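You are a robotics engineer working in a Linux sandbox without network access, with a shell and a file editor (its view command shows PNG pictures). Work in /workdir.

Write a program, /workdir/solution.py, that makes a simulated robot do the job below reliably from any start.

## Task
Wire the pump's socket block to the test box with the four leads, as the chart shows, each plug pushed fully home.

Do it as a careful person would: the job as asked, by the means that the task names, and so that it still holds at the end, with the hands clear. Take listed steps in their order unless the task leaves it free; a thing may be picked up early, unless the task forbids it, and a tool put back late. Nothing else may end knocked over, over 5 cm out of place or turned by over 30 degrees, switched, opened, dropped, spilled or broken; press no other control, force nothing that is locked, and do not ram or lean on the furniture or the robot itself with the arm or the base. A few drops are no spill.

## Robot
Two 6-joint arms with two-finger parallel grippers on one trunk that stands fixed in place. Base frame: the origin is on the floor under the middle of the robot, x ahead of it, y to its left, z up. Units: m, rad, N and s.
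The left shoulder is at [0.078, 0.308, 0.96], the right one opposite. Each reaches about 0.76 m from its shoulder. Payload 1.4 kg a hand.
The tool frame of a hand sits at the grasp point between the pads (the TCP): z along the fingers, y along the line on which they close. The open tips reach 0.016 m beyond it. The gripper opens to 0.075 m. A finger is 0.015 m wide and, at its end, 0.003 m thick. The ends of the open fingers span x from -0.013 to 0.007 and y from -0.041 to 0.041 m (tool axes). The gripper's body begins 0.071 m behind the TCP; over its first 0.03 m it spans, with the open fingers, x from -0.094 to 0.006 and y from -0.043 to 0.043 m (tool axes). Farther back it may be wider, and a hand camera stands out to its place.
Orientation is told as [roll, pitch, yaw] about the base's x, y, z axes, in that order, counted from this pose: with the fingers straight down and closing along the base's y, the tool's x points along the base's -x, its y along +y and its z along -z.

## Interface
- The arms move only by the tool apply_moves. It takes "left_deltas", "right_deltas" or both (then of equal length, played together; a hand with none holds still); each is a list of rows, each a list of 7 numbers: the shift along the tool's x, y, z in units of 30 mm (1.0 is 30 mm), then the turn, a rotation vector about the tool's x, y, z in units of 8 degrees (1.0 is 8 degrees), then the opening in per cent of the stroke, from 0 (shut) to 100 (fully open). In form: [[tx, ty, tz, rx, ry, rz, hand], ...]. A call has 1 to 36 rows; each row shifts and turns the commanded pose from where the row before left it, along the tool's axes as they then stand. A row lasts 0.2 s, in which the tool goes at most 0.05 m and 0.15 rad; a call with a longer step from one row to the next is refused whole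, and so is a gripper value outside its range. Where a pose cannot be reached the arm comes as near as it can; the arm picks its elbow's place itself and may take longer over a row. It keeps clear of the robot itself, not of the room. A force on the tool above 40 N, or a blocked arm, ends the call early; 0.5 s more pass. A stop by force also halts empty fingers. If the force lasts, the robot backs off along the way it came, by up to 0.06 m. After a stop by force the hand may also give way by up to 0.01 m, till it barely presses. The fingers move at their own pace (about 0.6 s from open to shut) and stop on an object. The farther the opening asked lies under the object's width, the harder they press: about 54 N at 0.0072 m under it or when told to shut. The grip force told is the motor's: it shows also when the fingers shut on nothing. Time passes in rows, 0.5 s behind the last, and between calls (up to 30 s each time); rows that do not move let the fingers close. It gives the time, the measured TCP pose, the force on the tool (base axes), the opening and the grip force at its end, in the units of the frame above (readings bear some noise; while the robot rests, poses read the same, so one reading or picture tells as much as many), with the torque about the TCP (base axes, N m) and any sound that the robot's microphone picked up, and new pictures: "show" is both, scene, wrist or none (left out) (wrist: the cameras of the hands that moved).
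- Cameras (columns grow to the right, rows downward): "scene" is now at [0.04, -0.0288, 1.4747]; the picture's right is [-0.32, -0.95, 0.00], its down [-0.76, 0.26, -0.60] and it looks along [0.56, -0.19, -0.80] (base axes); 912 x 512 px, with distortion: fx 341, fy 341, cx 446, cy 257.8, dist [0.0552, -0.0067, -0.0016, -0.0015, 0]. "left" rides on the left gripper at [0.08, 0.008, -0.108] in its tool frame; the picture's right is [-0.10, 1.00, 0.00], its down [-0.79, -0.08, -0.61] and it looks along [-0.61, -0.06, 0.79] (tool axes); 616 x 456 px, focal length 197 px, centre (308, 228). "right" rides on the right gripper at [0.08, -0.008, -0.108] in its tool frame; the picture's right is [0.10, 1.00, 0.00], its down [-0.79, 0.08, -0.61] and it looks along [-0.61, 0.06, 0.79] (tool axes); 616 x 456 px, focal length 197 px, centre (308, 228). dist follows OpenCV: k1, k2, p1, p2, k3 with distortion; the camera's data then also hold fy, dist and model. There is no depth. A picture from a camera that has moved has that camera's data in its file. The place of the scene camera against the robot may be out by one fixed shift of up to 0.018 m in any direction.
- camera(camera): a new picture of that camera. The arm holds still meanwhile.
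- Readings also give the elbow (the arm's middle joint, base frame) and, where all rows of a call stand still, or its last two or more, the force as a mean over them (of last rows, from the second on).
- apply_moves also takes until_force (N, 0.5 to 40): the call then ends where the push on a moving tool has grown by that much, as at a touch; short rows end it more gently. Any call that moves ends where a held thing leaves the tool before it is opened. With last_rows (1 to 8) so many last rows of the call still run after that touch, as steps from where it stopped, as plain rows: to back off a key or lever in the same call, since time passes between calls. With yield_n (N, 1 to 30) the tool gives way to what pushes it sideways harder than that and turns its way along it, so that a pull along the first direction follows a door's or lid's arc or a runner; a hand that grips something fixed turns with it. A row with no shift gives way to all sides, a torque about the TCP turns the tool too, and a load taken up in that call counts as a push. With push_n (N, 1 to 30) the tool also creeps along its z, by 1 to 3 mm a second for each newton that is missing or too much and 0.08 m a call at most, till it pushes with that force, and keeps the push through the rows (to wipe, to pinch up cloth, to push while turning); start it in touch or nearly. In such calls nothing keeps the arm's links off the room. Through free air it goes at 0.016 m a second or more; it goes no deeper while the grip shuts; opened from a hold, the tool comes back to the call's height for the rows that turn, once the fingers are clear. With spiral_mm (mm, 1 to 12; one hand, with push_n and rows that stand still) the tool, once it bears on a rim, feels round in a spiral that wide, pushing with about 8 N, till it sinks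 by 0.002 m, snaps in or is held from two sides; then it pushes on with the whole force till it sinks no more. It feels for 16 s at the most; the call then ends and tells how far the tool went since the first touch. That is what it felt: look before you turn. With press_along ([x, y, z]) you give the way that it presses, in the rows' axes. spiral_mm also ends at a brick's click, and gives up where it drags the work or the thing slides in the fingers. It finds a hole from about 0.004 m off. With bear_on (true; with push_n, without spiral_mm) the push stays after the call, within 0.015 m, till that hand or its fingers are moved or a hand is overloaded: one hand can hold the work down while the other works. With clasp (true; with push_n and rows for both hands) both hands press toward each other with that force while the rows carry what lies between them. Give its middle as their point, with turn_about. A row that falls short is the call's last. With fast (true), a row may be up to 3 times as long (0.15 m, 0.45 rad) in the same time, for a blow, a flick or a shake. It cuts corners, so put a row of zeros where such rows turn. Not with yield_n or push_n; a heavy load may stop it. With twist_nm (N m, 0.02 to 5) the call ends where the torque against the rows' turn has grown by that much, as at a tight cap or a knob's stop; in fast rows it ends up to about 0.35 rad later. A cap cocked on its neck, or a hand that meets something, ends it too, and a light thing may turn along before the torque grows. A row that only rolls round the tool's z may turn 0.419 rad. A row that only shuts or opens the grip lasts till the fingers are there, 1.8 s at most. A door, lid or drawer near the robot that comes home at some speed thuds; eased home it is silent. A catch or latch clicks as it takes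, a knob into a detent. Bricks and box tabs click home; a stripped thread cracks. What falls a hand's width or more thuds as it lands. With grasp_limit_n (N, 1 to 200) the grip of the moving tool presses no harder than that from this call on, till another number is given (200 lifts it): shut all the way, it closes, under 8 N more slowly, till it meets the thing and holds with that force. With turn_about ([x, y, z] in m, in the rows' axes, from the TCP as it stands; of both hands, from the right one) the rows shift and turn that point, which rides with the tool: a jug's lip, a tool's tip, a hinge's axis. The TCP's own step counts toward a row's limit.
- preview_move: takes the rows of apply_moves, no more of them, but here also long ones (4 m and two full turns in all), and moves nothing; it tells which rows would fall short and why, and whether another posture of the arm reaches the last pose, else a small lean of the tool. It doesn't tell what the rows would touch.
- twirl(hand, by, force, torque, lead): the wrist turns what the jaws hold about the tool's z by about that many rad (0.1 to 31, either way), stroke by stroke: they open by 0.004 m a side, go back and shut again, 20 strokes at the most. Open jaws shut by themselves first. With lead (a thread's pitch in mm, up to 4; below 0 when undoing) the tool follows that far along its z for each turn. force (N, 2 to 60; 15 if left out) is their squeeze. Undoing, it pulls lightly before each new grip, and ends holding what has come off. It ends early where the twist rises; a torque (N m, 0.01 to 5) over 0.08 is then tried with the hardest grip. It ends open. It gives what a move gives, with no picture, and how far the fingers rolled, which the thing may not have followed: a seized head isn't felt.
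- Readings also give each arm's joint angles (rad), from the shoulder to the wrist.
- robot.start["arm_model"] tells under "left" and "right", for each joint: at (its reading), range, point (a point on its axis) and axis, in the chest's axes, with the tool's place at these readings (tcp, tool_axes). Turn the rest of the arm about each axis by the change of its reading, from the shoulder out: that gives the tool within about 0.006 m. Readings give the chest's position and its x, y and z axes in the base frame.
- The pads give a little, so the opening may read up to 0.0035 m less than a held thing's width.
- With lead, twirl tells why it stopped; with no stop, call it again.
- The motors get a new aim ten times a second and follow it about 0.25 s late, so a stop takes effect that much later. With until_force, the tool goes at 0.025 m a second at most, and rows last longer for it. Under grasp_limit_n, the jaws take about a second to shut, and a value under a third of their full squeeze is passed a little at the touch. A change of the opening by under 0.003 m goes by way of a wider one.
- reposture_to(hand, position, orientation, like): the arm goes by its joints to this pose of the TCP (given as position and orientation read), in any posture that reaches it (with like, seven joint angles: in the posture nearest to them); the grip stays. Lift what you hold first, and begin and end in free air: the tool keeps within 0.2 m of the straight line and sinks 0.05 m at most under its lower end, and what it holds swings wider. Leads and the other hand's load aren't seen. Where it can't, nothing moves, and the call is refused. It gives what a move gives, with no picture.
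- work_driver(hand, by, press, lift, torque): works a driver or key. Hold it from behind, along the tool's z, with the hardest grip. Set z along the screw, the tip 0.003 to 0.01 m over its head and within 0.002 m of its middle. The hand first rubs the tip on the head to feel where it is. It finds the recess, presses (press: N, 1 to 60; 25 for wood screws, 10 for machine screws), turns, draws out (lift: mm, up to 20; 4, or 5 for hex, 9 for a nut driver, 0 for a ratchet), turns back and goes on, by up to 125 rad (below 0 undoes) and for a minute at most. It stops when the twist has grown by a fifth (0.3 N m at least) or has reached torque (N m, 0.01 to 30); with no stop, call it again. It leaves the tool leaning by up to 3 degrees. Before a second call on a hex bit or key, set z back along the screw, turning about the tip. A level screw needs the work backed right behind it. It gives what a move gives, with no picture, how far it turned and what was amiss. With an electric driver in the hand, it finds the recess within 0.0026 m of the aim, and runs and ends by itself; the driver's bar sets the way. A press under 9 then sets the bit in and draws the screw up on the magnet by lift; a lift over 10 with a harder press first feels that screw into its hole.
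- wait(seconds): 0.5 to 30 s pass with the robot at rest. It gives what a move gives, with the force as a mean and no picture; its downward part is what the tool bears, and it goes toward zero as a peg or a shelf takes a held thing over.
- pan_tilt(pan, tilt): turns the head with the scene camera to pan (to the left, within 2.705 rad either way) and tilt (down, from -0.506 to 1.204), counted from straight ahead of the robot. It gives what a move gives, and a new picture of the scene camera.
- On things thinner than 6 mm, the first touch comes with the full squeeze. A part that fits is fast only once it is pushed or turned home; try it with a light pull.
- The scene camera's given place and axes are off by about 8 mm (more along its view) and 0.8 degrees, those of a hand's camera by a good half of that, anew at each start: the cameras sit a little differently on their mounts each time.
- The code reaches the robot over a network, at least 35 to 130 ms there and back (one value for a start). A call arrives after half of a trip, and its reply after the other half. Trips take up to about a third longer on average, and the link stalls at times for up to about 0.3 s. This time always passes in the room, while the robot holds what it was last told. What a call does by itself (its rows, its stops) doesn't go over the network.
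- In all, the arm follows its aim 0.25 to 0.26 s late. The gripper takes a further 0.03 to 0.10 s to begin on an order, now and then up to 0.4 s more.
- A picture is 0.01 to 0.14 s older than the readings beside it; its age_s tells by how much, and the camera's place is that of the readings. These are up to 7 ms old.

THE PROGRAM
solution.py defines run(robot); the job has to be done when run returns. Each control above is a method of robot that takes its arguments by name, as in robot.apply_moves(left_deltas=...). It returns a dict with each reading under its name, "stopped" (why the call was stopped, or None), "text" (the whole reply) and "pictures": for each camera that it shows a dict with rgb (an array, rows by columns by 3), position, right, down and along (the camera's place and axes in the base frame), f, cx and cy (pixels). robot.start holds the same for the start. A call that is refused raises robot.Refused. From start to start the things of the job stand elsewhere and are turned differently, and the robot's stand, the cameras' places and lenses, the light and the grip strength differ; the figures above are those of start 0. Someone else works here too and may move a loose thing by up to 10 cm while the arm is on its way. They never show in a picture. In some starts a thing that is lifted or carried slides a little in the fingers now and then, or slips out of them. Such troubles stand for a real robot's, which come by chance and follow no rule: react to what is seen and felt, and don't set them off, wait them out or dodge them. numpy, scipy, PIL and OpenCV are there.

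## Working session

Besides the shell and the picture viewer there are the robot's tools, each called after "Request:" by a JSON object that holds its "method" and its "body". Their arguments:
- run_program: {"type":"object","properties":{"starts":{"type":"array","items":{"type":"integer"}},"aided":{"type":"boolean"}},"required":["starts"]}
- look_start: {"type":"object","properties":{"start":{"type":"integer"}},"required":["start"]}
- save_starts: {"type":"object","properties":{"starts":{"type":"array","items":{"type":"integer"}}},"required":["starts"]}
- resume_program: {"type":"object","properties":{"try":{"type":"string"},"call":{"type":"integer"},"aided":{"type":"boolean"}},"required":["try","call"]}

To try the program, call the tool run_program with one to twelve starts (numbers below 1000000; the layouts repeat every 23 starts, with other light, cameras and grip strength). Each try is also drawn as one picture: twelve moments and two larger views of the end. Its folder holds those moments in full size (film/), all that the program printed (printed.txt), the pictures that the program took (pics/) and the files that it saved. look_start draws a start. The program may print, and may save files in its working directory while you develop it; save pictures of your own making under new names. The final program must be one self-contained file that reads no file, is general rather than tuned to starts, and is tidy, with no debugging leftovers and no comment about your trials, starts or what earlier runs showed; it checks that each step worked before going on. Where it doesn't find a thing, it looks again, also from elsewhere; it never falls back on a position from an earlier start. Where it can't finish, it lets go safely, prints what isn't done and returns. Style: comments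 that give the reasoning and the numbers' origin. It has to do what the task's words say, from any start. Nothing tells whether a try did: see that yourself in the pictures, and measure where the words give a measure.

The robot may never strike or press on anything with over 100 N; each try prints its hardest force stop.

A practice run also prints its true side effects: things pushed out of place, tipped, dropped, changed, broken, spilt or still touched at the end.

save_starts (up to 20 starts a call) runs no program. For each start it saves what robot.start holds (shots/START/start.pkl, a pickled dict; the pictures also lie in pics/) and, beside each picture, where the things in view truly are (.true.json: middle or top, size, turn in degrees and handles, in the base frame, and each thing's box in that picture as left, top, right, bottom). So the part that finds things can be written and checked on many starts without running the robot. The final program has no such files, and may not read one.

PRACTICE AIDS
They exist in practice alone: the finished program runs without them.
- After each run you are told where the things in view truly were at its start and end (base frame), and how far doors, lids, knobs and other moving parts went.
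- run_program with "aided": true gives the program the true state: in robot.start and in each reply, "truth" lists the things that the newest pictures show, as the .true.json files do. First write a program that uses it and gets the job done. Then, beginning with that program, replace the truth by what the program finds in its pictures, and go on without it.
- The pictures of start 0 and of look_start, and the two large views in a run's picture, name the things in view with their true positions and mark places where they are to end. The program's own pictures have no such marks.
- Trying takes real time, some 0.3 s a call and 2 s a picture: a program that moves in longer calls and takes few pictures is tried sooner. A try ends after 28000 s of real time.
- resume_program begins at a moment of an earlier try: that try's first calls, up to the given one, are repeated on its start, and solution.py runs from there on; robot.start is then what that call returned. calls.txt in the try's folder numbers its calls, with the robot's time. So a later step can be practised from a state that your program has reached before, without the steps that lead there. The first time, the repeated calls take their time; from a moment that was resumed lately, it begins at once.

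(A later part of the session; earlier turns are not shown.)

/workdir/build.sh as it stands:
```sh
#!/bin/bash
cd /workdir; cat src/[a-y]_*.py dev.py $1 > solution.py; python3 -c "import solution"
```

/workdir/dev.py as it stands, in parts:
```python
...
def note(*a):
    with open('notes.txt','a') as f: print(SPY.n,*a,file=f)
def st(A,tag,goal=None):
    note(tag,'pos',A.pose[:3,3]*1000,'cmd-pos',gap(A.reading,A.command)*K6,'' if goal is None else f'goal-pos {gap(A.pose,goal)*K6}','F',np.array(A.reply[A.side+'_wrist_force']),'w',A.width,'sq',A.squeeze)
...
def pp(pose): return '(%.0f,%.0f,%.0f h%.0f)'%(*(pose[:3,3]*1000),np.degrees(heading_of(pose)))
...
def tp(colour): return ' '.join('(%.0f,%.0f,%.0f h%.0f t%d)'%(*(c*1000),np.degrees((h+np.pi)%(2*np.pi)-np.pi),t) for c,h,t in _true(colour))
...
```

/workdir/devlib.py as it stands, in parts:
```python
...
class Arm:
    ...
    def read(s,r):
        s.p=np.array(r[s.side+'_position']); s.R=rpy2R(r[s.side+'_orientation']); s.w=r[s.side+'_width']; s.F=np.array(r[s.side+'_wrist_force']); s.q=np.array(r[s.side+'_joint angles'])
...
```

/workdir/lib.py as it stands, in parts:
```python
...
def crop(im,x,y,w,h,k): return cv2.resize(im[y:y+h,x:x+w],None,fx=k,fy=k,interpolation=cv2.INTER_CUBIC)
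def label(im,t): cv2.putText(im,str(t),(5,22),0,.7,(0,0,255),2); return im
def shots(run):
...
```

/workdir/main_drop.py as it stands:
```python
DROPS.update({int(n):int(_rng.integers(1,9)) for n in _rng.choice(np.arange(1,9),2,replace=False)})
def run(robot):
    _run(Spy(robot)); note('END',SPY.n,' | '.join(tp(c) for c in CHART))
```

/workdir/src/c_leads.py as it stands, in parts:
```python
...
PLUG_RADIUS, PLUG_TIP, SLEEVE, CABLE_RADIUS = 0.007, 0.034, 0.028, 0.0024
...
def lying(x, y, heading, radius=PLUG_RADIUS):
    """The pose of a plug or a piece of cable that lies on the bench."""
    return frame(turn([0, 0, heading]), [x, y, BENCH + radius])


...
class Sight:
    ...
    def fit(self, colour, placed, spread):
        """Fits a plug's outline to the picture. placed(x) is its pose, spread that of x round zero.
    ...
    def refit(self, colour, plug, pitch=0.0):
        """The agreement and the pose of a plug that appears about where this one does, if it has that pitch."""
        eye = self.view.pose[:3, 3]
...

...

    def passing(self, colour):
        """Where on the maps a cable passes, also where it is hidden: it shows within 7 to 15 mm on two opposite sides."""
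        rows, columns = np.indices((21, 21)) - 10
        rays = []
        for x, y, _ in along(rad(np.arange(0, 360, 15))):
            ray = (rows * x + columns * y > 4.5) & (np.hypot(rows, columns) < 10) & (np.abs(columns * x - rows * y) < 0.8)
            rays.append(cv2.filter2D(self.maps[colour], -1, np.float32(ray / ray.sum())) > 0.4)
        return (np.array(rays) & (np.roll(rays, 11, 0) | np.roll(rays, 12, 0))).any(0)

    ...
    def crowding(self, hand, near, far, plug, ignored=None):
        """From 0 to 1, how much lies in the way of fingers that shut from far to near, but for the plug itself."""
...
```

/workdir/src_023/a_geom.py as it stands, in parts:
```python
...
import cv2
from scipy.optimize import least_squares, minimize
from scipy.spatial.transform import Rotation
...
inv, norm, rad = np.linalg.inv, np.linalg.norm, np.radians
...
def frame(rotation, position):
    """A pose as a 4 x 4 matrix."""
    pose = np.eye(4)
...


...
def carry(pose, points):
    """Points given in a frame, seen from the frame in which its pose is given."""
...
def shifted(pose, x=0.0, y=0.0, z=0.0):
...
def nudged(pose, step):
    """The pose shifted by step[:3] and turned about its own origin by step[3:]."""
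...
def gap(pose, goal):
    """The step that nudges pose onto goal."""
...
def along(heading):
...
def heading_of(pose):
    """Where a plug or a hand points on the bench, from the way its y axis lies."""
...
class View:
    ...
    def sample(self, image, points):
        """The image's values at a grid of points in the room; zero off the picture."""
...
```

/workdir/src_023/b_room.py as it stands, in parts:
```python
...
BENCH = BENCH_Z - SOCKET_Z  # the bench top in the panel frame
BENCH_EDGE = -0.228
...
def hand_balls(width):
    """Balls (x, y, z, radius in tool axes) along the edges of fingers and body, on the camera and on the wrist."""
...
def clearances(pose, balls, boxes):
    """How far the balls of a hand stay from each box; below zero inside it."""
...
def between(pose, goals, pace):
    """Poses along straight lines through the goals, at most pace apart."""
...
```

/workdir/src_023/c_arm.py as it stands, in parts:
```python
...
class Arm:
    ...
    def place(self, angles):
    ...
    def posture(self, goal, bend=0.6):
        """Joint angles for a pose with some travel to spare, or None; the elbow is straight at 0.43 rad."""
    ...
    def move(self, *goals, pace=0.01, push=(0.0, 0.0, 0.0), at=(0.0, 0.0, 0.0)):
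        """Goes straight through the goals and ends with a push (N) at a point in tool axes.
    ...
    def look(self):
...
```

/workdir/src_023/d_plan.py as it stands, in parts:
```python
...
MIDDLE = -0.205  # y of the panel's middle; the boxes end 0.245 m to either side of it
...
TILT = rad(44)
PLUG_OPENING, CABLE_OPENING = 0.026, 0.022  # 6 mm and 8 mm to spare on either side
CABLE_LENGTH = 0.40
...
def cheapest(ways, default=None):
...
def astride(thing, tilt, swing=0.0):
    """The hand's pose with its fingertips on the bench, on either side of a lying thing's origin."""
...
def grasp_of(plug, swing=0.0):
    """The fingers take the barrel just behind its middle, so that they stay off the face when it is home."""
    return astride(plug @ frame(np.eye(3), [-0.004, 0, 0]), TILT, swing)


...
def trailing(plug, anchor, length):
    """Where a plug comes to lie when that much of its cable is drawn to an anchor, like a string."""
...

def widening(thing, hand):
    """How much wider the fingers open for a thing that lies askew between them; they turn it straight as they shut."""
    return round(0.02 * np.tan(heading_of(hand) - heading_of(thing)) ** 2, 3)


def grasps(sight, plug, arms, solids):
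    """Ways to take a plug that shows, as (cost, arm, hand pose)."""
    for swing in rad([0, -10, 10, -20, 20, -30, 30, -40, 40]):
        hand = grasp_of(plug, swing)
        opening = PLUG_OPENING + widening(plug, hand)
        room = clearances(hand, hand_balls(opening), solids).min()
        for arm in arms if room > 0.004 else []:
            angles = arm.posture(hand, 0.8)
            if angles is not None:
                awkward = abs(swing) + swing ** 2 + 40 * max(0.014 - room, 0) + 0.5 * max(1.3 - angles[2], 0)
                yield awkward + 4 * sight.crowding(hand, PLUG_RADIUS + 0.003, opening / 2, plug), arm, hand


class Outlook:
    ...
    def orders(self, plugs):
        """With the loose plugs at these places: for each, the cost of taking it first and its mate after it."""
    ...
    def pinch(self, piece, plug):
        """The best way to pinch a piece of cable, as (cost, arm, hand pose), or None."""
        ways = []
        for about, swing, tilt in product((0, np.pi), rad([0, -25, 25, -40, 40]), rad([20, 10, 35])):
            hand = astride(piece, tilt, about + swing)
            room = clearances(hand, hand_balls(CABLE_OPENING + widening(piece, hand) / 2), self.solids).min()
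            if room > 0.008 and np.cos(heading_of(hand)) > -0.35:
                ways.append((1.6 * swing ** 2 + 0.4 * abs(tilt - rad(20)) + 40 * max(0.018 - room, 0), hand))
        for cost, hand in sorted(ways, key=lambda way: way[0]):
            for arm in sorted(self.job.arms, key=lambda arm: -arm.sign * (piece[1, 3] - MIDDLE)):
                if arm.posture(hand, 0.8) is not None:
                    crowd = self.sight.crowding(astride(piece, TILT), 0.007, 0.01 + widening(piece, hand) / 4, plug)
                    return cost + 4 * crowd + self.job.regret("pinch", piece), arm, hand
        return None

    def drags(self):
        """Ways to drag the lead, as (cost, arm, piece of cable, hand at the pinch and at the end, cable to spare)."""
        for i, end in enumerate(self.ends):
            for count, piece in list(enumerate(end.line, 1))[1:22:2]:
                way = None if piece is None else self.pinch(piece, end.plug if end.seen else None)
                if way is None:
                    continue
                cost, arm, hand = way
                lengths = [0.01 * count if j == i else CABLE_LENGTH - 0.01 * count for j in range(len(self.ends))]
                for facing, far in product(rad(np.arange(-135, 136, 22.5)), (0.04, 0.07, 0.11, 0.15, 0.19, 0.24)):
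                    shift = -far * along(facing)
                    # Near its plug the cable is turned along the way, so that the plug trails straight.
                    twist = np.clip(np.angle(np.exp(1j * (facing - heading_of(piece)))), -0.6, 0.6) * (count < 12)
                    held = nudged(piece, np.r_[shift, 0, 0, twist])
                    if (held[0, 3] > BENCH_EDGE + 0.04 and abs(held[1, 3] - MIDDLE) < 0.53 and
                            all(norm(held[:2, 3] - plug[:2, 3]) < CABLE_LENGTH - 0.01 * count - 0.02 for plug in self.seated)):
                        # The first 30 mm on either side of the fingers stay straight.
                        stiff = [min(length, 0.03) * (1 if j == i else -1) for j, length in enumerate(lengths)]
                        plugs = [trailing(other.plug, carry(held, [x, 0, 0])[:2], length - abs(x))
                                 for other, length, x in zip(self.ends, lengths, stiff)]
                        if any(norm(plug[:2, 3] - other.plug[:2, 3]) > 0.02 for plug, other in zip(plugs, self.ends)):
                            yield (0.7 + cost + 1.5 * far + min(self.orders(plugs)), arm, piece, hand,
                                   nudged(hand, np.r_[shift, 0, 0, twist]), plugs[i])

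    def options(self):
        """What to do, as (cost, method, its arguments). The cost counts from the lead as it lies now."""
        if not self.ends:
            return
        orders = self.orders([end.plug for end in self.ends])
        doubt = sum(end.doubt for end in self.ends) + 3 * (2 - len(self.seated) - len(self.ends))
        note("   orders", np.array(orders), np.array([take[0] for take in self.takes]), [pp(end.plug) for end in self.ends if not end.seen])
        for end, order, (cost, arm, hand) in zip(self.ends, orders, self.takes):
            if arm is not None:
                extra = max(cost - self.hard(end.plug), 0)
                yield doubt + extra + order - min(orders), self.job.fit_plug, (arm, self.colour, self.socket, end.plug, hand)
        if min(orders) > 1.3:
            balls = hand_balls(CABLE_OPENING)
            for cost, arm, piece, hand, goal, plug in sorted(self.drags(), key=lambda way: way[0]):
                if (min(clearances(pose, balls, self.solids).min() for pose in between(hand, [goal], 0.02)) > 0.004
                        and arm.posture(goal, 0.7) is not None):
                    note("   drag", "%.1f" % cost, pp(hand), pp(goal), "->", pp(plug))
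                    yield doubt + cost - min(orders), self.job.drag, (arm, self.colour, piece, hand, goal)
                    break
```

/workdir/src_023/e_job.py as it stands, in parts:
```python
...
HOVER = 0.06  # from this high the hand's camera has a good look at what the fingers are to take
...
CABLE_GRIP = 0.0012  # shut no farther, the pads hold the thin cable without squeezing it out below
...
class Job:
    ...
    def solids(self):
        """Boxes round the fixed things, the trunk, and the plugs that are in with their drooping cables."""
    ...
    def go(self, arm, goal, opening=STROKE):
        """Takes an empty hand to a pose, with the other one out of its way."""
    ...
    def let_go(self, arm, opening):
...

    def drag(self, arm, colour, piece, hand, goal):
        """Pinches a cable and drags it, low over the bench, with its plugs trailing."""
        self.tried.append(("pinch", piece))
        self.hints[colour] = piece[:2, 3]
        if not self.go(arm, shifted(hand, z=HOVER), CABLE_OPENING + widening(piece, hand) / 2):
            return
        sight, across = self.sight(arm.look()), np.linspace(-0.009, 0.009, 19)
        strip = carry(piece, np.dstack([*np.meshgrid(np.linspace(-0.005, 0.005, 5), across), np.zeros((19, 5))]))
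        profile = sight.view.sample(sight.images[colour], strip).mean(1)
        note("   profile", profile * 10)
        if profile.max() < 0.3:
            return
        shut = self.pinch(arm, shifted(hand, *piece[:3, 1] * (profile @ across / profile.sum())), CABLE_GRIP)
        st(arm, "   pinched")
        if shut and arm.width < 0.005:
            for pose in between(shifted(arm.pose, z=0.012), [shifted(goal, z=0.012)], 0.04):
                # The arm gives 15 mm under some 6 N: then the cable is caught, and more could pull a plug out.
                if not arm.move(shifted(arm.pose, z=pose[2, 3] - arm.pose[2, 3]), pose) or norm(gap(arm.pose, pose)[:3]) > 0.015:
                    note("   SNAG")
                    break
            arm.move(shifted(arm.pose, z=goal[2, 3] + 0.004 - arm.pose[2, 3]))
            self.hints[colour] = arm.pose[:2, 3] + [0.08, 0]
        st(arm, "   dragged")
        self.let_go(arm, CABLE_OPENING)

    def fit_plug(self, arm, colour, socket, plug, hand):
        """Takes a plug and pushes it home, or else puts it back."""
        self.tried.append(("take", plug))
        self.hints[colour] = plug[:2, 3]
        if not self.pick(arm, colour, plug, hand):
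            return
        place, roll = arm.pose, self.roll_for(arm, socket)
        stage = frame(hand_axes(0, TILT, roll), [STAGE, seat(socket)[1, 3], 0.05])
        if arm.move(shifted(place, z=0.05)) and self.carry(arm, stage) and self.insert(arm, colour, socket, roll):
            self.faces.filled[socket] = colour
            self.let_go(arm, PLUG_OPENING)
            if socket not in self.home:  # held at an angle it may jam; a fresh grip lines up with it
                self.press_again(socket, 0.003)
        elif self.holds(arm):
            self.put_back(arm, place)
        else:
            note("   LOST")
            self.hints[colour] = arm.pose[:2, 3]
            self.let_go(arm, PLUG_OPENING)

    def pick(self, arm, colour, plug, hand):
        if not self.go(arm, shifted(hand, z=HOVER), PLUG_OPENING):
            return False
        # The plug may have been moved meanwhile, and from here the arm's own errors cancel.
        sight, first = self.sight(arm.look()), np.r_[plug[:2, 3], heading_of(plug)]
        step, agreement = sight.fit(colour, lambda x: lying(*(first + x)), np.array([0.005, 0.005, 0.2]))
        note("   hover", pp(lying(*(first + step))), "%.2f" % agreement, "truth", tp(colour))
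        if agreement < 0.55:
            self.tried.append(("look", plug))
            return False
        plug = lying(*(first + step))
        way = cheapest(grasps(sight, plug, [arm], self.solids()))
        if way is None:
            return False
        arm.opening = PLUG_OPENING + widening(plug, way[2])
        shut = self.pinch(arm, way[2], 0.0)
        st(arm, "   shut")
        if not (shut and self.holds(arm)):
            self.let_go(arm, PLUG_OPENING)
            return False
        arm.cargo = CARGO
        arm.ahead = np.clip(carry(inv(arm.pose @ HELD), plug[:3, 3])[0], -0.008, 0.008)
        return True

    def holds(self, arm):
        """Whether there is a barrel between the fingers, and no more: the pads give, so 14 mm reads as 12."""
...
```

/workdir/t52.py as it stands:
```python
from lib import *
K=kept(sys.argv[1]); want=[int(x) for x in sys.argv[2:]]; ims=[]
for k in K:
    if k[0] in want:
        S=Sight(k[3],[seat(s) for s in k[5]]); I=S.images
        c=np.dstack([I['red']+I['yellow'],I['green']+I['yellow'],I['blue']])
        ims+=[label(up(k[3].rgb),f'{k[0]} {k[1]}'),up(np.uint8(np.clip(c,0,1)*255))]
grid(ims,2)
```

```bash
cd /workdir; python3 - <<'E'
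def sub(f,a,b):
    s=open(f).read(); assert s.count(a)==1,(f,a,s.count(a)); open(f,'w').write(s.replace(a,b))
P='src/d_plan.py'; J='src/e_job.py'; C='src/c_leads.py'
# grasp of a propped plug
sub(P,'''    return astride(plug @ frame(np.eye(3), [-0.004, 0, 0]), TILT, swing)
''','''    return plug @ inv(lying(0, 0, 0)) @ astride(lying(-0.004, 0, 0), TILT, swing)
''')
sub(P,'''def widening(thing, hand):
    """How much wider the fingers open for a thing that lies askew between them; they turn it straight as they shut."""
    return round(0.02 * np.tan(heading_of(hand) - heading_of(thing)) ** 2, 3)
''','''def is_cable(thing):
    return thing[2, 3] < BENCH + 2 * CABLE_RADIUS


def opening_for(thing, hand):
    """The fingers open wider for a thing that lies askew between them; they turn it straight as they shut."""
    skew = round(np.tan(heading_of(hand) - heading_of(thing)) ** 2, 1)
    return CABLE_OPENING + 0.01 * skew if is_cable(thing) else PLUG_OPENING + 0.02 * skew
''')
sub(P,'''        opening = PLUG_OPENING + widening(plug, hand)
''','''        opening = opening_for(plug, hand)
''')
sub(P,'hand_balls(CABLE_OPENING + widening(piece, hand) / 2)','hand_balls(opening_for(piece, hand))')
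sub(P,'''                    crowd = self.sight.crowding(astride(piece, TILT), 0.007, 0.01 + widening(piece, hand) / 4, plug)''',
'''                    crowd = self.sight.crowding(astride(piece, TILT), 0.007, opening_for(piece, hand) / 2 - 0.001, plug)''')
sub(P,'"""The best way to pinch a piece of cable, as','"""The best way to pinch a piece of a lead, as')
s=open(P).read(); a=s.index('    def drags(self):'); b=s.index('    def options(self):')
s=s[:a]+'''    def outcome(self, end, length, held):
        """Where the loose plugs come to lie when a piece, that far behind the plug of an end, is dragged to held."""
        plugs = []
        for other in self.ends:
            ahead = length if other is end else length - CABLE_LENGTH
            stiff = np.clip(ahead, -0.03, 0.03)  # so much on either side of the fingers stays straight
            plugs.append(trailing(other.plug, carry(held, [stiff, 0, 0])[:2], abs(ahead - stiff)) if ahead else held)
        return plugs

    def drags(self):
        """Ways to drag the lead, as (cost, arm, piece, hand at the pinch and at the end). The piece may be a plug itself."""
        for end in self.ends:
            for count, piece in list(enumerate([end.plug if end.seen else None, *end.line]))[:23:2]:
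                way, length = None if piece is None else self.pinch(piece, end.plug if end.seen else None), 0.01 * count
                if way is None:
                    continue
                cost, arm, hand = way
                for facing, far in product(rad(np.arange(-135, 136, 22.5)), (0.04, 0.07, 0.11, 0.15, 0.19, 0.24)):
                    # Near its plug the cable is turned along the way, so that the plug trails straight; a plug is turned ahead.
                    twist = np.angle(np.exp(1j * (facing * (count > 0) - heading_of(piece)))) * (count < 12)
                    step = np.r_[-far * along(facing), 0, 0, np.clip(twist, -0.6, 0.6)]
                    held = nudged(piece, step)
                    if (held[0, 3] > BENCH_EDGE + 0.04 and abs(held[1, 3] - MIDDLE) < 0.53 and
                            all(norm(held[:2, 3] - plug[:2, 3]) < CABLE_LENGTH - length - 0.02 for plug in self.seated)):
                        plugs = self.outcome(end, length, held)
                        if any(norm(plug[:2, 3] - other.plug[:2, 3]) > 0.02 for plug, other in zip(plugs, self.ends)):
                            effort = 0.7 + cost + 1.5 * far + 1.5 * (count == 0)
                            yield effort + min(self.orders(plugs)), arm, piece, hand, nudged(hand, step), plugs[0]

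'''+s[b:]
open(P,'w').write(s)
sub(P,'(arm, self.colour, self.socket, end.plug, hand)','(arm, self.colour, self.socket, end.plug, hand, self.sight)')
sub(P,'''                if (min(clearances(pose, balls, self.solids).min() for pose in between(hand, [goal], 0.02)) > 0.004
                        and arm.posture(goal, 0.7) is not None):''','''                path = between(shifted(hand, z=lift_for(piece)), [shifted(goal, z=lift_for(piece)), goal], 0.02)
                if all(clearances(pose, balls, self.solids).min() > 0.004 for pose in path) and arm.posture(goal, 0.7) is not None:''')
sub(P,'''def grasps(sight''','''def lift_for(piece):
    """A cable is dragged low, so that its plugs trail on the bench; a plug is lifted over the other cables."""
    return 0.012 if is_cable(piece) else 0.035


def grasps(sight''')
s=open(J).read(); a=s.index('    def drag(self, arm'); b=s.index('    def fit_plug(')
s=s[:a]+'''    def drag(self, arm, colour, piece, hand, goal):
        """Pinches a piece of a lead and drags it to a better place."""
        self.tried.append(("pinch", piece))
        self.hints[colour], opening = piece[:2, 3], opening_for(piece, hand)
        if not self.go(arm, shifted(hand, z=HOVER), opening):
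            return
        # The camera now looks along the lead, so it tells the side even of a piece that is off the bench.
        aside = self.sight(arm.look()).beside(colour, piece)
        note("   aside", aside)
        if aside is None:
            return
        hand = shifted(hand, *aside * piece[:3, 1])
        if clearances(hand, hand_balls(opening), self.solids()).min() < 0.003:
            return
        shut = self.pinch(arm, hand, CABLE_GRIP)
        st(arm, "   pinched")
        if shut and (arm.width < 0.005 if is_cable(piece) else self.holds(arm)):
            for pose in between(shifted(arm.pose, z=lift_for(piece)), [shifted(goal, z=lift_for(piece))], 0.04):
                # The arm gives 15 mm under some 6 N: then the cable is caught, and more could pull a plug out.
                if not arm.move(shifted(arm.pose, z=pose[2, 3] - arm.pose[2, 3]), pose) or norm(gap(arm.pose, pose)[:3]) > 0.015:
                    note("   SNAG")
                    break
            arm.move(shifted(arm.pose, z=goal[2, 3] + 0.004 - arm.pose[2, 3]))
            self.hints[colour] = arm.pose[:2, 3] + [0.08, 0]
        st(arm, "   dragged")
        self.let_go(arm, CABLE_OPENING if is_cable(piece) else PLUG_OPENING)

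'''+s[b:]
open(J,'w').write(s)
sub(J,'def fit_plug(self, arm, colour, socket, plug, hand):','def fit_plug(self, arm, colour, socket, plug, hand, afar):')
sub(J,'if not self.pick(arm, colour, plug, hand):','if not self.pick(arm, colour, plug, hand, afar):')
s=open(J).read(); a=s.index('    def pick(self, arm'); b=s.index('        way = cheapest(grasps(sight, plug, [arm]')
s=s[:a]+'''    def pick(self, arm, colour, plug, hand, afar):
        """Takes a plug from the bench, and tells whether it is held. afar is the sight that showed it."""
        if not self.go(arm, shifted(hand, z=HOVER), PLUG_OPENING):
            return False
        # The plug may have been moved meanwhile, and from here the arm's own errors cancel.
        sight = self.sight(arm.look())
        agreement, found = sight.refit(colour, plug)
        if agreement < 0.55:  # if it is propped up, it is nearer along the first line of sight
            fits = [sight.refit(colour, afar.refit(colour, plug, pitch)[1], pitch) for pitch in rad([20, 28, 36])]
            agreement, found = max(fits, key=lambda fit: fit[0])
        note("   hover", pp(found), "%.2f" % agreement, "truth", tp(colour))
        if agreement < 0.55:
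            self.tried.append(("look", plug))
            return False
        plug = found
'''+s[b:]
open(J,'w').write(s)
sub(J,'arm.opening = PLUG_OPENING + widening(plug, way[2])','arm.opening = opening_for(plug, way[2])')
sub(C,'''    def passing(self, colour):''','''    def beside(self, colour, piece):
        """How far to its left a piece of a lead really is, within 25 mm, or None. Of several strands the nearest counts."""
        across = np.linspace(-0.025, 0.025, 51)
        strip = carry(piece, np.dstack([*np.meshgrid(np.linspace(-0.005, 0.005, 5), across), np.zeros((51, 5))]))
        profile = self.view.sample(self.images[colour], strip).mean(1)
        strands, count = label(profile > 0.3)
        middles = [np.average(across, weights=profile * (strands == i + 1)) for i in range(count)]
        return min(middles, key=abs, default=None)

    def passing(self, colour):''')
sub('src/a_geom.py','from scipy.optimize','from scipy.ndimage import label\nfrom scipy.optimize')
s=open('lib.py').read().replace('def label(im,t)','def caption(im,t)'); open('lib.py','w').write(s)
E
sed -i 's/label(up/caption(up/' t29.py t52.py; python3 t34.py 023_start21 621 642 2>&1 | grep -v seen | cut -c1-200;  python3 t34.py 023_start13 367 453 658 2>&1 | grep -v seen | cut -c1-200; python3 t34.py 023_start28 2>&1 | grep -v seen | cut -c1-200
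```

```text
== 621 red U right (-103,-681,160 h0) truth [([-8.0, -215.0, 0.0], 1.0), ([-126.0, -405.0, -37.0], 49.0)]
   orders [1.5] [1.5] []
   drag 3.4 (-129,-398,-25 h55) (-166,-383,-25 h90) -> (-165,-380,-38 h-90)
    opt 0.00 fit_plug left ['(-128,-396,-38 h-125)', '(-126,-386,-26 h-85)']
    opt 1.91 drag right ['(-128,-396,-38 h-125)', '(-129,-398,-25 h55)', '(-166,-383,-25 h90)']
    2.2s
== 642 red U right (-105,-687,158 h-1) truth [([-8.0, -215.0, 0.0], 1.0), ([-126.0, -405.0, -37.0], 49.0)]
   orders [1.6] [1.6] []
   drag 3.6 (-128,-397,-25 h55) (-165,-382,-25 h89) -> (-163,-379,-38 h-91)
    opt 0.00 fit_plug left ['(-126,-395,-38 h-125)', '(-125,-385,-26 h-85)']
    opt 2.00 drag right ['(-126,-395,-38 h-125)', '(-128,-397,-25 h55)', '(-165,-382,-25 h89)']
    1.9s
== 367 blue N right (-108,-242,121 h0) truth [([-8.0, -90.0, 0.0], 0.0), ([-12.0, -126.0, 38.0], 143.0)]
   orders [0.3] [0.3] []
    opt 2.46 fit_plug left ['(-146,13,-38 h-16)', '(-155,17,-26 h-26)']
    1.3s
== 453 blue N left (-21,175,201 h0) truth [([-8.0, -90.0, 0.0], 0.0), ([-58.0, -90.0, -32.0], 104.0)]
   orders [3.6] [inf] []
   drag 4.0 (-82,-49,-25 h-76) (-146,-23,-25 h-42) -> (-108,-56,-38 h-37)
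    opt 0.36 drag left ['(-81,-52,-43 h-76)', '(-82,-49,-25 h-76)', '(-146,-23,-25 h-42)']
    2.2s
== 658 blue N left (-22,173,201 h-0) truth [([-8.0, -90.0, 0.0], -1.0), ([-85.0, 7.0, -33.0], 84.0)]
   orders [3.2] [inf] []
   drag 1.4 (-82,55,-25 h-82) (-147,82,-25 h-47) -> (-114,50,-38 h-45)
    opt -1.87 drag left ['(-83,57,-43 h-82)', '(-82,55,-25 h-82)', '(-147,82,-25 h-47)']
    2.4s
== 69 green EARTH left (64,192,130 h-35) truth [([243.0, 105.0, -38.0], 2.0), ([245.0, 52.0, -38.0], 2.0)]
   orders [7.2 7.2] [inf inf] ['(211,53,-38 h-1)']
   drag 1.1 (33,126,-25 h37) (-105,184,-25 h37) -> (85,143,-38 h-18)
    opt -3.59 drag left ['(31,125,-43 h37)', '(33,126,-25 h37)', '(-105,184,-25 h37)']
    4.5s
== 91 green EARTH left (-21,176,203 h0) truth [([100.0, 142.0, -38.0], -8.0), ([117.0, 86.0, -38.0], -13.0)]
   orders [0.2 0.6] [0.2 0.2] []
    opt 0.00 fit_plug left ['(105,85,-38 h-14)', '(95,87,-26 h-14)']
    opt 0.39 fit_plug left ['(88,141,-38 h-9)', '(78,142,-26 h-9)']
    0.9s
== 108 green EARTH left (-100,43,142 h0) truth [([100.0, 143.0, -38.0], -8.0), ([82.0, 77.0, -38.0], -2.0)]
   orders [0.7 4.6] [0.6 inf] ['(66,137,-38 h-24)']
    opt 2.50 fit_plug left ['(72,74,-38 h-3)', '(62,76,-26 h-23)']
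    1.1s
== 111 green EARTH left (-20,175,201 h-0) truth [([100.0, 143.0, -38.0], -8.0), ([82.0, 77.0, -38.0], -2.0)]
   orders [1.8 0.7] [0.1 0.7] []
    opt 1.10 fit_plug left ['(87,140,-38 h-9)', '(77,142,-26 h-9)']
    opt 0.00 fit_plug left ['(70,74,-38 h-3)', '(60,75,-26 h-13)']
    1.0s
== 154 green PE left (59,201,137 h-34) truth [([100.0, 143.0, -38.0], -7.0), ([-8.0, 0.0, 0.0], 0.0)]
   orders [0.3] [0.3] []
    opt 0.00 fit_plug left ['(89,143,-38 h-6)', '(79,144,-26 h-6)']
    0.9s
== 200 yellow 12 uF right (-20,-587,198 h-0) truth [([156.0, -484.0, -38.0], -7.0), ([149.0, -537.0, -38.0], -7.0)]
   orders [1.8 0.6] [0.2 0.5] []
    opt 1.20 fit_plug right ['(139,-536,-38 h-7)', '(129,-534,-26 h-7)']
    opt 0.00 fit_plug right ['(144,-482,-38 h-6)', '(134,-484,-26 h14)']
    1.2s
== 243 yellow Z right (-20,-588,201 h-0) truth [([-8.0, -375.0, 0.0], 0.0), ([149.0, -538.0, -38.0], -7.0)]
   orders [0.2] [0.2] []
    opt 0.00 fit_plug right ['(140,-538,-38 h-7)', '(130,-537,-26 h-7)']
    1.0s
== 260 yellow Z right (-100,-458,141 h-0) truth [([-8.0, -375.0, 0.0], 0.0), ([142.0, -525.0, -38.0], -3.0)]
   orders [0.2] [0.2] []
    opt 0.00 fit_plug right ['(134,-524,-38 h-4)', '(124,-523,-26 h-4)']
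    1.2s
== 306 blue V left (61,185,126 h-36) truth [([246.0, 220.0, -38.0], -29.0), ([219.0, 173.0, -38.0], -29.0)]
   orders [3.8 0.7] [inf 0.4] []
    opt 0.00 fit_plug left ['(209,171,-38 h-30)', '(200,175,-26 h-20)']
    1.4s
== 351 blue N left (61,195,131 h-35) truth [([185.0, 190.0, -39.0], 35.0), ([-8.0, -90.0, 0.0], -1.0)]
   orders [0.1] [0.1] []
    opt 0.00 fit_plug left ['(175,183,-38 h36)', '(167,178,-26 h36)']
    1.0s
== 400 red L right (-25,-582,199 h0) truth [([57.0, -651.0, -38.0], -6.0), ([51.0, -705.0, -38.0], -6.0)]
   orders [0.4 0.3] [0.1 0.1] []
    opt 0.05 fit_plug right ['(48,-649,-38 h-6)', '(38,-648,-26 h-6)']
    opt 0.00 fit_plug right ['(44,-703,-38 h-6)', '(34,-702,-26 h-6)']
    1.2s
== 443 red U right (-22,-584,202 h-0) truth [([56.0, -601.0, -38.0], -53.0), ([-8.0, -215.0, 0.0], 1.0)]
   orders [0.1] [0.1] []
    opt 0.00 fit_plug right ['(50,-595,-38 h-52)', '(44,-587,-26 h-52)']
    0.8s
```

```bash
cd /workdir; ./build.sh main_drop.py; rm -rf src_024; cp -r src src_024
```

```text
(no output)
```

Request:
{"method": "run_program", "body": {"starts": [31,32,34,35,36,37,38,39,40,42,43,44], "aided": true}}

```text
start 31: the program ran to its end; ended at 1170 s after 840 calls; force stops 0; side effects: none; picture: runs/024_start31/film.png
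truly, at the start (base frame, m): green test lead middle [0.499, 0.228, 0.743]; green plug middle [0.616, 0.255, 0.747], turned -69.0 degrees; green plug middle [0.634, 0.205, 0.747], turned -69.0 degrees; red test lead middle [0.593, -0.432, 0.743]; red plug middle [0.713, -0.374, 0.747], turned -76.0 degrees; red plug middle [0.727, -0.426, 0.747], turned -76.0 degrees; blue test lead middle [0.401, 0.337, 0.743]; blue plug middle [0.532, 0.361, 0.747], turned -91.0 degrees; blue plug middle [0.531, 0.307, 0.747], turned -91.0 degrees; yellow test lead middle [0.473, -0.351, 0.743]; yellow plug middle [0.608, -0.317, 0.747], turned -112.0 degrees; yellow plug middle [0.588, -0.367, 0.747], turned -112.0 degrees
truly, at the end (base frame, m): green test lead middle [0.395, -0.002, 0.768]; green plug middle [0.483, -0.16, 0.785], turned -90.0 degrees; green plug middle [0.483, 0.135, 0.785], turned -90.0 degrees; red test lead middle [0.372, -0.031, 0.777]; red plug middle [0.483, -0.08, 0.785], turned -90.0 degrees; red plug middle [0.483, 0.089, 0.785], turned -89.0 degrees; blue test lead middle [0.37, -0.021, 0.775]; blue plug middle [0.483, 0.045, 0.785], turned 90.0 degrees; blue plug middle [0.483, -0.12, 0.785], turned 89.0 degrees; yellow test lead middle [0.39, -0.106, 0.782]; yellow plug middle [0.482, -0.24, 0.785], turned -90.0 degrees; yellow plug middle [0.483, 0.0, 0.785], turned -89.0 degrees
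All four leads are wired as the chart shows, and their plugs are home.

start 32: the program ran to its end; ended at 817 s after 563 calls; force stops 0; side effects: none; picture: runs/024_start32/film.png
truly, at the start (base frame, m): green test lead middle [0.394, 0.168, 0.743]; green plug middle [0.503, 0.245, 0.747], turned -66.0 degrees; green plug middle [0.525, 0.195, 0.747], turned -66.0 degrees; red test lead middle [0.493, -0.486, 0.743]; red plug middle [0.621, -0.449, 0.747], turned -85.0 degrees; red plug middle [0.626, -0.502, 0.747], turned -85.0 degrees; blue test lead middle [0.538, 0.366, 0.743]; blue plug middle [0.67, 0.388, 0.747], turned -92.0 degrees; blue plug middle [0.668, 0.334, 0.747], turned -92.0 degrees; yellow test lead middle [0.543, -0.38, 0.743]; yellow plug middle [0.672, -0.345, 0.747], turned -86.0 degrees; yellow plug middle [0.676, -0.399, 0.747], turned -86.0 degrees
truly, at the end (base frame, m): green test lead middle [0.419, -0.011, 0.763]; green plug middle [0.483, 0.135, 0.785], turned -90.0 degrees; green plug middle [0.483, -0.16, 0.785], turned -91.0 degrees; red test lead middle [0.386, -0.002, 0.782]; red plug middle [0.483, 0.089, 0.785], turned 91.0 degrees; red plug middle [0.483, -0.08, 0.785], turned -90.0 degrees; blue test lead middle [0.378, 0.003, 0.779]; blue plug middle [0.483, 0.045, 0.785], turned 90.0 degrees; blue plug middle [0.483, -0.12, 0.785], turned 89.0 degrees; yellow test lead middle [0.415, -0.153, 0.773]; yellow plug middle [0.483, -0.24, 0.785], turned -90.0 degrees; yellow plug middle [0.483, 0.0, 0.785], turned -90.0 degrees
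All four leads are wired as the chart shows, and their plugs are home.

start 34: the program ran to its end; ended at 784 s after 586 calls; force stops 1, the hardest at 40 N; side effects: none; picture: runs/024_start34/film.png
truly, at the start (base frame, m): green test lead middle [0.526, 0.357, 0.743]; green plug middle [0.655, 0.391, 0.747], turned -87.0 degrees; green plug middle [0.658, 0.338, 0.747], turned -87.0 degrees; red test lead middle [0.437, -0.476, 0.743]; red plug middle [0.555, -0.413, 0.747], turned -73.0 degrees; red plug middle [0.57, -0.465, 0.747], turned -73.0 degrees; blue test lead middle [0.64, 0.481, 0.743]; blue plug middle [0.774, 0.474, 0.747], turned -104.0 degrees; blue plug middle [0.76, 0.422, 0.747], turned -104.0 degrees; yellow test lead middle [0.545, -0.309, 0.743]; yellow plug middle [0.66, -0.288, 0.747], turned -68.0 degrees; yellow plug middle [0.68, -0.338, 0.747], turned -68.0 degrees
truly, at the end (base frame, m): green test lead middle [0.388, 0.096, 0.762]; green plug middle [0.483, -0.06, 0.785], turned -90.0 degrees; green plug middle [0.483, 0.235, 0.785], turned -90.0 degrees; red test lead middle [0.4, 0.101, 0.776]; red plug middle [0.483, 0.19, 0.785], turned -89.0 degrees; red plug middle [0.483, 0.02, 0.785], turned -90.0 degrees; blue test lead middle [0.379, 0.08, 0.769]; blue plug middle [0.483, 0.145, 0.785], turned -90.0 degrees; blue plug middle [0.483, -0.02, 0.785], turned 89.0 degrees; yellow test lead middle [0.37, -0.044, 0.765]; yellow plug middle [0.483, -0.14, 0.785], turned 90.0 degrees; yellow plug middle [0.483, 0.1, 0.785], turned 91.0 degrees
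All four leads are wired as the chart shows, and their plugs are home.

start 35: the program ran to its end; ended at 1002 s after 676 calls; force stops 0; side effects: none; picture: runs/024_start35/film.png
truly, at the start (base frame, m): green test lead middle [0.53, 0.227, 0.744]; green plug middle [0.659, 0.262, 0.747], turned -87.0 degrees; green plug middle [0.662, 0.208, 0.747], turned -87.0 degrees; red test lead middle [0.595, -0.402, 0.746]; red plug middle [0.722, -0.437, 0.747], turned -117.0 degrees; red plug middle [0.698, -0.485, 0.747], turned -117.0 degrees; blue test lead middle [0.454, 0.256, 0.743]; blue plug middle [0.538, 0.359, 0.747], turned -51.0 degrees; blue plug middle [0.572, 0.318, 0.747], turned -51.0 degrees; yellow test lead middle [0.5, -0.414, 0.743]; yellow plug middle [0.63, -0.387, 0.747], turned -90.0 degrees; yellow plug middle [0.63, -0.44, 0.747], turned -90.0 degrees
truly, at the end (base frame, m): green test lead middle [0.391, -0.004, 0.783]; green plug middle [0.483, -0.16, 0.785], turned -91.0 degrees; green plug middle [0.483, 0.135, 0.785], turned -90.0 degrees; red test lead middle [0.369, -0.007, 0.781]; red plug middle [0.483, -0.08, 0.785], turned -91.0 degrees; red plug middle [0.482, 0.09, 0.785], turned 90.0 degrees; blue test lead middle [0.415, 0.018, 0.765]; blue plug middle [0.483, 0.045, 0.785], turned -90.0 degrees; blue plug middle [0.483, -0.12, 0.785], turned 89.0 degrees; yellow test lead middle [0.392, -0.12, 0.772]; yellow plug middle [0.483, -0.24, 0.785], turned -90.0 degrees; yellow plug middle [0.483, -0.001, 0.785], turned -89.0 degrees
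All four leads are wired as the chart shows, and their plugs are home.

start 36: the program ran to its end; ended at 783 s after 580 calls; force stops 0; side effects: none; picture: runs/024_start36/film.png
truly, at the start (base frame, m): green test lead middle [0.447, 0.225, 0.743]; green plug middle [0.542, 0.319, 0.747], turned -57.0 degrees; green plug middle [0.571, 0.274, 0.747], turned -57.0 degrees; red test lead middle [0.511, -0.541, 0.743]; red plug middle [0.613, -0.456, 0.747], turned -62.0 degrees; red plug middle [0.639, -0.503, 0.747], turned -62.0 degrees; blue test lead middle [0.487, 0.355, 0.743]; blue plug middle [0.577, 0.454, 0.747], turned -54.0 degrees; blue plug middle [0.608, 0.411, 0.747], turned -54.0 degrees; yellow test lead middle [0.398, -0.389, 0.743]; yellow plug middle [0.53, -0.365, 0.747], turned -91.0 degrees; yellow plug middle [0.529, -0.419, 0.747], turned -91.0 degrees
truly, at the end (base frame, m): green test lead middle [0.39, 0.039, 0.77]; green plug middle [0.483, -0.11, 0.785], turned -90.0 degrees; green plug middle [0.483, 0.185, 0.785], turned -90.0 degrees; red test lead middle [0.381, 0.037, 0.783]; red plug middle [0.483, 0.139, 0.785], turned 92.0 degrees; red plug middle [0.483, -0.03, 0.785], turned -90.0 degrees; blue test lead middle [0.382, 0.037, 0.774]; blue plug middle [0.483, 0.095, 0.785], turned -90.0 degrees; blue plug middle [0.483, -0.07, 0.785], turned 89.0 degrees; yellow test lead middle [0.401, -0.07, 0.776]; yellow plug middle [0.483, 0.05, 0.785], turned 90.0 degrees; yellow plug middle [0.483, -0.19, 0.785], turned -90.0 degrees
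All four leads are wired as the chart shows, and their plugs are home.

start 37: the program ran to its end; ended at 832 s after 593 calls; force stops 0; side effects: none; picture: runs/024_start37/film.png
truly, at the start (base frame, m): green test lead middle [0.463, 0.228, 0.743]; green plug middle [0.589, 0.202, 0.747], turned -107.0 degrees; green plug middle [0.574, 0.151, 0.747], turned -107.0 degrees; red test lead middle [0.558, -0.46, 0.743]; red plug middle [0.689, -0.488, 0.747], turned -114.0 degrees; red plug middle [0.666, -0.537, 0.747], turned -112.0 degrees; blue test lead middle [0.608, 0.315, 0.743]; blue plug middle [0.71, 0.4, 0.747], turned -62.0 degrees; blue plug middle [0.736, 0.353, 0.747], turned -62.0 degrees; yellow test lead middle [0.524, -0.405, 0.744]; yellow plug middle [0.634, -0.33, 0.747], turned -67.0 degrees; yellow plug middle [0.655, -0.378, 0.747], turned -68.0 degrees
truly, at the end (base frame, m): green test lead middle [0.423, -0.014, 0.764]; green plug middle [0.483, 0.135, 0.785], turned -89.0 degrees; green plug middle [0.483, -0.16, 0.785], turned -91.0 degrees; red test lead middle [0.39, 0.002, 0.782]; red plug middle [0.483, 0.09, 0.785], turned 90.0 degrees; red plug middle [0.483, -0.08, 0.785], turned -90.0 degrees; blue test lead middle [0.41, 0.022, 0.772]; blue plug middle [0.483, 0.045, 0.785], turned -90.0 degrees; blue plug middle [0.483, -0.12, 0.785], turned 90.0 degrees; yellow test lead middle [0.381, -0.123, 0.775]; yellow plug middle [0.483, -0.24, 0.785], turned -90.0 degrees; yellow plug middle [0.483, 0.0, 0.785], turned -90.0 degrees
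All four leads are wired as the chart shows, and their plugs are home.

start 38: the program ran to its end; ended at 716 s after 508 calls; force stops 0; side effects: none; picture: runs/024_start38/film.png
truly, at the start (base frame, m): green test lead middle [0.438, 0.283, 0.743]; green plug middle [0.565, 0.324, 0.747], turned -84.0 degrees; green plug middle [0.57, 0.27, 0.747], turned -84.0 degrees; red test lead middle [0.394, -0.431, 0.743]; red plug middle [0.523, -0.466, 0.747], turned -117.0 degrees; red plug middle [0.498, -0.514, 0.747], turned -117.0 degrees; blue test lead middle [0.423, 0.387, 0.743]; blue plug middle [0.55, 0.431, 0.747], turned -82.0 degrees; blue plug middle [0.557, 0.377, 0.747], turned -82.0 degrees; yellow test lead middle [0.566, -0.314, 0.743]; yellow plug middle [0.703, -0.297, 0.747], turned -108.0 degrees; yellow plug middle [0.686, -0.347, 0.747], turned -108.0 degrees
truly, at the end (base frame, m): green test lead middle [0.397, 0.035, 0.77]; green plug middle [0.483, -0.11, 0.785], turned -90.0 degrees; green plug middle [0.483, 0.185, 0.785], turned -90.0 degrees; red test lead middle [0.391, 0.076, 0.783]; red plug middle [0.483, 0.14, 0.785], turned -89.0 degrees; red plug middle [0.483, -0.03, 0.785], turned -90.0 degrees; blue test lead middle [0.377, 0.02, 0.779]; blue plug middle [0.483, 0.095, 0.785], turned -90.0 degrees; blue plug middle [0.483, -0.07, 0.785], turned 89.0 degrees; yellow test lead middle [0.367, -0.063, 0.772]; yellow plug middle [0.483, -0.19, 0.785], turned -90.0 degrees; yellow plug middle [0.483, 0.05, 0.785], turned 90.0 degrees
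All four leads are wired as the chart shows, and their plugs are home.

start 39: the program ran to its end; ended at 791 s after 596 calls; force stops 0; side effects: none; picture: runs/024_start39/film.png
truly, at the start (base frame, m): green test lead middle [0.555, 0.132, 0.744]; green plug middle [0.675, 0.168, 0.747], turned -71.0 degrees; green plug middle [0.692, 0.117, 0.747], turned -71.0 degrees; red test lead middle [0.521, -0.569, 0.743]; red plug middle [0.647, -0.615, 0.747], turned -119.0 degrees; red plug middle [0.618, -0.659, 0.747], turned -122.0 degrees; blue test lead middle [0.493, 0.224, 0.743]; blue plug middle [0.595, 0.31, 0.747], turned -62.0 degrees; blue plug middle [0.621, 0.262, 0.747], turned -62.0 degrees; yellow test lead middle [0.547, -0.518, 0.744]; yellow plug middle [0.64, -0.433, 0.747], turned -63.0 degrees; yellow plug middle [0.685, -0.48, 0.747], turned -69.0 degrees
truly, at the end (base frame, m): green test lead middle [0.398, -0.112, 0.766]; green plug middle [0.483, -0.26, 0.785], turned -91.0 degrees; green plug middle [0.483, 0.035, 0.785], turned -90.0 degrees; red test lead middle [0.377, -0.109, 0.781]; red plug middle [0.483, -0.18, 0.785], turned -90.0 degrees; red plug middle [0.483, -0.01, 0.785], turned -90.0 degrees; blue test lead middle [0.375, -0.121, 0.776]; blue plug middle [0.483, -0.055, 0.785], turned 90.0 degrees; blue plug middle [0.483, -0.22, 0.785], turned 89.0 degrees; yellow test lead middle [0.395, -0.223, 0.764]; yellow plug middle [0.483, -0.34, 0.785], turned -90.0 degrees; yellow plug middle [0.483, -0.1, 0.785], turned -90.0 degrees
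All four leads are wired as the chart shows, and their plugs are home.

start 40: the program ran to its end; ended at 882 s after 618 calls; force stops 0; side effects: none; picture: runs/024_start40/film.png
truly, at the start (base frame, m): green test lead middle [0.469, 0.221, 0.747]; green plug middle [0.573, 0.208, 0.747], turned -100.0 degrees; green plug middle [0.567, 0.166, 0.747], turned -97.0 degrees; red test lead middle [0.606, -0.474, 0.743]; red plug middle [0.735, -0.433, 0.747], turned -87.0 degrees; red plug middle [0.738, -0.486, 0.747], turned -87.0 degrees; blue test lead middle [0.444, 0.309, 0.744]; blue plug middle [0.568, 0.361, 0.747], turned -78.0 degrees; blue plug middle [0.578, 0.309, 0.747], turned -79.0 degrees; yellow test lead middle [0.458, -0.357, 0.743]; yellow plug middle [0.591, -0.363, 0.747], turned -104.0 degrees; yellow plug middle [0.578, -0.415, 0.747], turned -104.0 degrees
truly, at the end (base frame, m): green test lead middle [0.402, -0.01, 0.782]; green plug middle [0.483, -0.16, 0.785], turned -91.0 degrees; green plug middle [0.483, 0.135, 0.785], turned -90.0 degrees; red test lead middle [0.382, -0.02, 0.766]; red plug middle [0.483, 0.09, 0.785], turned 91.0 degrees; red plug middle [0.483, -0.08, 0.785], turned 90.0 degrees; blue test lead middle [0.381, -0.024, 0.761]; blue plug middle [0.483, -0.12, 0.785], turned -90.0 degrees; blue plug middle [0.483, 0.045, 0.785], turned -90.0 degrees; yellow test lead middle [0.392, -0.141, 0.757]; yellow plug middle [0.483, -0.24, 0.785], turned -90.0 degrees; yellow plug middle [0.483, 0.0, 0.785], turned 90.0 degrees
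All four leads are wired as the chart shows, and their plugs are home.

start 42: the program ran to its end; ended at 885 s after 634 calls; force stops 0; side effects: none; picture: runs/024_start42/film.png
truly, at the start (base frame, m): green test lead middle [0.467, 0.182, 0.744]; green plug middle [0.6, 0.179, 0.747], turned -103.0 degrees; green plug middle [0.588, 0.127, 0.747], turned -103.0 degrees; red test lead middle [0.626, -0.52, 0.743]; red plug middle [0.749, -0.477, 0.747], turned -124.0 degrees; blue test lead middle [0.549, 0.201, 0.743]; blue plug middle [0.681, 0.224, 0.747], turned -92.0 degrees; blue plug middle [0.68, 0.17, 0.747], turned -92.0 degrees; yellow test lead middle [0.438, -0.503, 0.743]
truly, at the end (base frame, m): green test lead middle [0.397, -0.112, 0.769]; green plug middle [0.481, -0.26, 0.785], turned -92.0 degrees; green plug middle [0.483, 0.035, 0.785], turned -90.0 degrees; red test lead middle [0.449, -0.154, 0.788]; red plug middle [0.483, -0.18, 0.785], turned -90.0 degrees; red plug middle [0.483, -0.01, 0.785], turned -89.0 degrees; blue test lead middle [0.407, -0.087, 0.772]; blue plug middle [0.483, -0.22, 0.785], turned -90.0 degrees; blue plug middle [0.483, -0.055, 0.785], turned -90.0 degrees; yellow test lead middle [0.378, -0.23, 0.776]; yellow plug middle [0.483, -0.34, 0.785], turned -90.0 degrees; yellow plug middle [0.483, -0.1, 0.785], turned -90.0 degrees
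All four leads are wired as the chart shows, and their plugs are home.

start 43: the program ran to its end; ended at 796 s after 572 calls; force stops 0; side effects: none; picture: runs/024_start43/film.png
truly, at the start (base frame, m): green test lead middle [0.452, 0.222, 0.743]; green plug middle [0.566, 0.225, 0.747], turned -73.0 degrees; green plug middle [0.582, 0.174, 0.747], turned -72.0 degrees; red test lead middle [0.454, -0.443, 0.743]; red plug middle [0.588, -0.435, 0.747], turned -98.0 degrees; red plug middle [0.58, -0.488, 0.747], turned -98.0 degrees; blue test lead middle [0.55, 0.394, 0.743]; blue plug middle [0.682, 0.412, 0.747], turned -94.0 degrees; blue plug middle [0.679, 0.359, 0.747], turned -94.0 degrees; yellow test lead middle [0.507, -0.349, 0.743]; yellow plug middle [0.643, -0.339, 0.747], turned -105.0 degrees; yellow plug middle [0.629, -0.391, 0.747], turned -105.0 degrees
truly, at the end (base frame, m): green test lead middle [0.419, 0.007, 0.773]; green plug middle [0.483, -0.16, 0.785], turned -91.0 degrees; green plug middle [0.483, 0.135, 0.785], turned -90.0 degrees; red test lead middle [0.377, -0.024, 0.79]; red plug middle [0.483, 0.09, 0.785], turned 91.0 degrees; red plug middle [0.483, -0.08, 0.785], turned -90.0 degrees; blue test lead middle [0.381, 0.008, 0.777]; blue plug middle [0.483, -0.12, 0.785], turned -91.0 degrees; blue plug middle [0.483, 0.045, 0.785], turned -90.0 degrees; yellow test lead middle [0.381, -0.105, 0.773]; yellow plug middle [0.483, -0.24, 0.785], turned -90.0 degrees; yellow plug middle [0.483, 0.0, 0.785], turned -90.0 degrees
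All four leads are wired as the chart shows, and their plugs are home.

start 44: the program ran to its end; ended at 873 s after 665 calls; force stops 0; side effects: none; picture: runs/024_start44/film.png
truly, at the start (base frame, m): green test lead middle [0.59, 0.302, 0.743]; green plug middle [0.726, 0.317, 0.747], turned -105.0 degrees; green plug middle [0.712, 0.265, 0.747], turned -105.0 degrees; red test lead middle [0.479, -0.539, 0.743]; red plug middle [0.573, -0.445, 0.747], turned -57.0 degrees; red plug middle [0.603, -0.49, 0.747], turned -57.0 degrees; blue test lead middle [0.456, 0.366, 0.743]; blue plug middle [0.575, 0.427, 0.747], turned -74.0 degrees; blue plug middle [0.589, 0.376, 0.747], turned -74.0 degrees; yellow test lead middle [0.512, -0.341, 0.743]; yellow plug middle [0.644, -0.32, 0.747], turned -69.0 degrees
truly, at the end (base frame, m): green test lead middle [0.399, 0.034, 0.771]; green plug middle [0.483, -0.11, 0.785], turned -91.0 degrees; green plug middle [0.483, 0.185, 0.785], turned -90.0 degrees; red test lead middle [0.387, 0.06, 0.781]; red plug middle [0.483, 0.14, 0.785], turned -89.0 degrees; red plug middle [0.483, -0.03, 0.785], turned -90.0 degrees; blue test lead middle [0.392, 0.044, 0.769]; blue plug middle [0.483, -0.07, 0.785], turned -90.0 degrees; blue plug middle [0.483, 0.095, 0.785], turned -90.0 degrees; yellow test lead middle [0.385, -0.072, 0.775]; yellow plug middle [0.483, -0.19, 0.785], turned -90.0 degrees; yellow plug middle [0.483, 0.05, 0.785], turned -90.0 degrees
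All four leads are wired as the chart shows, and their plugs are home.
```

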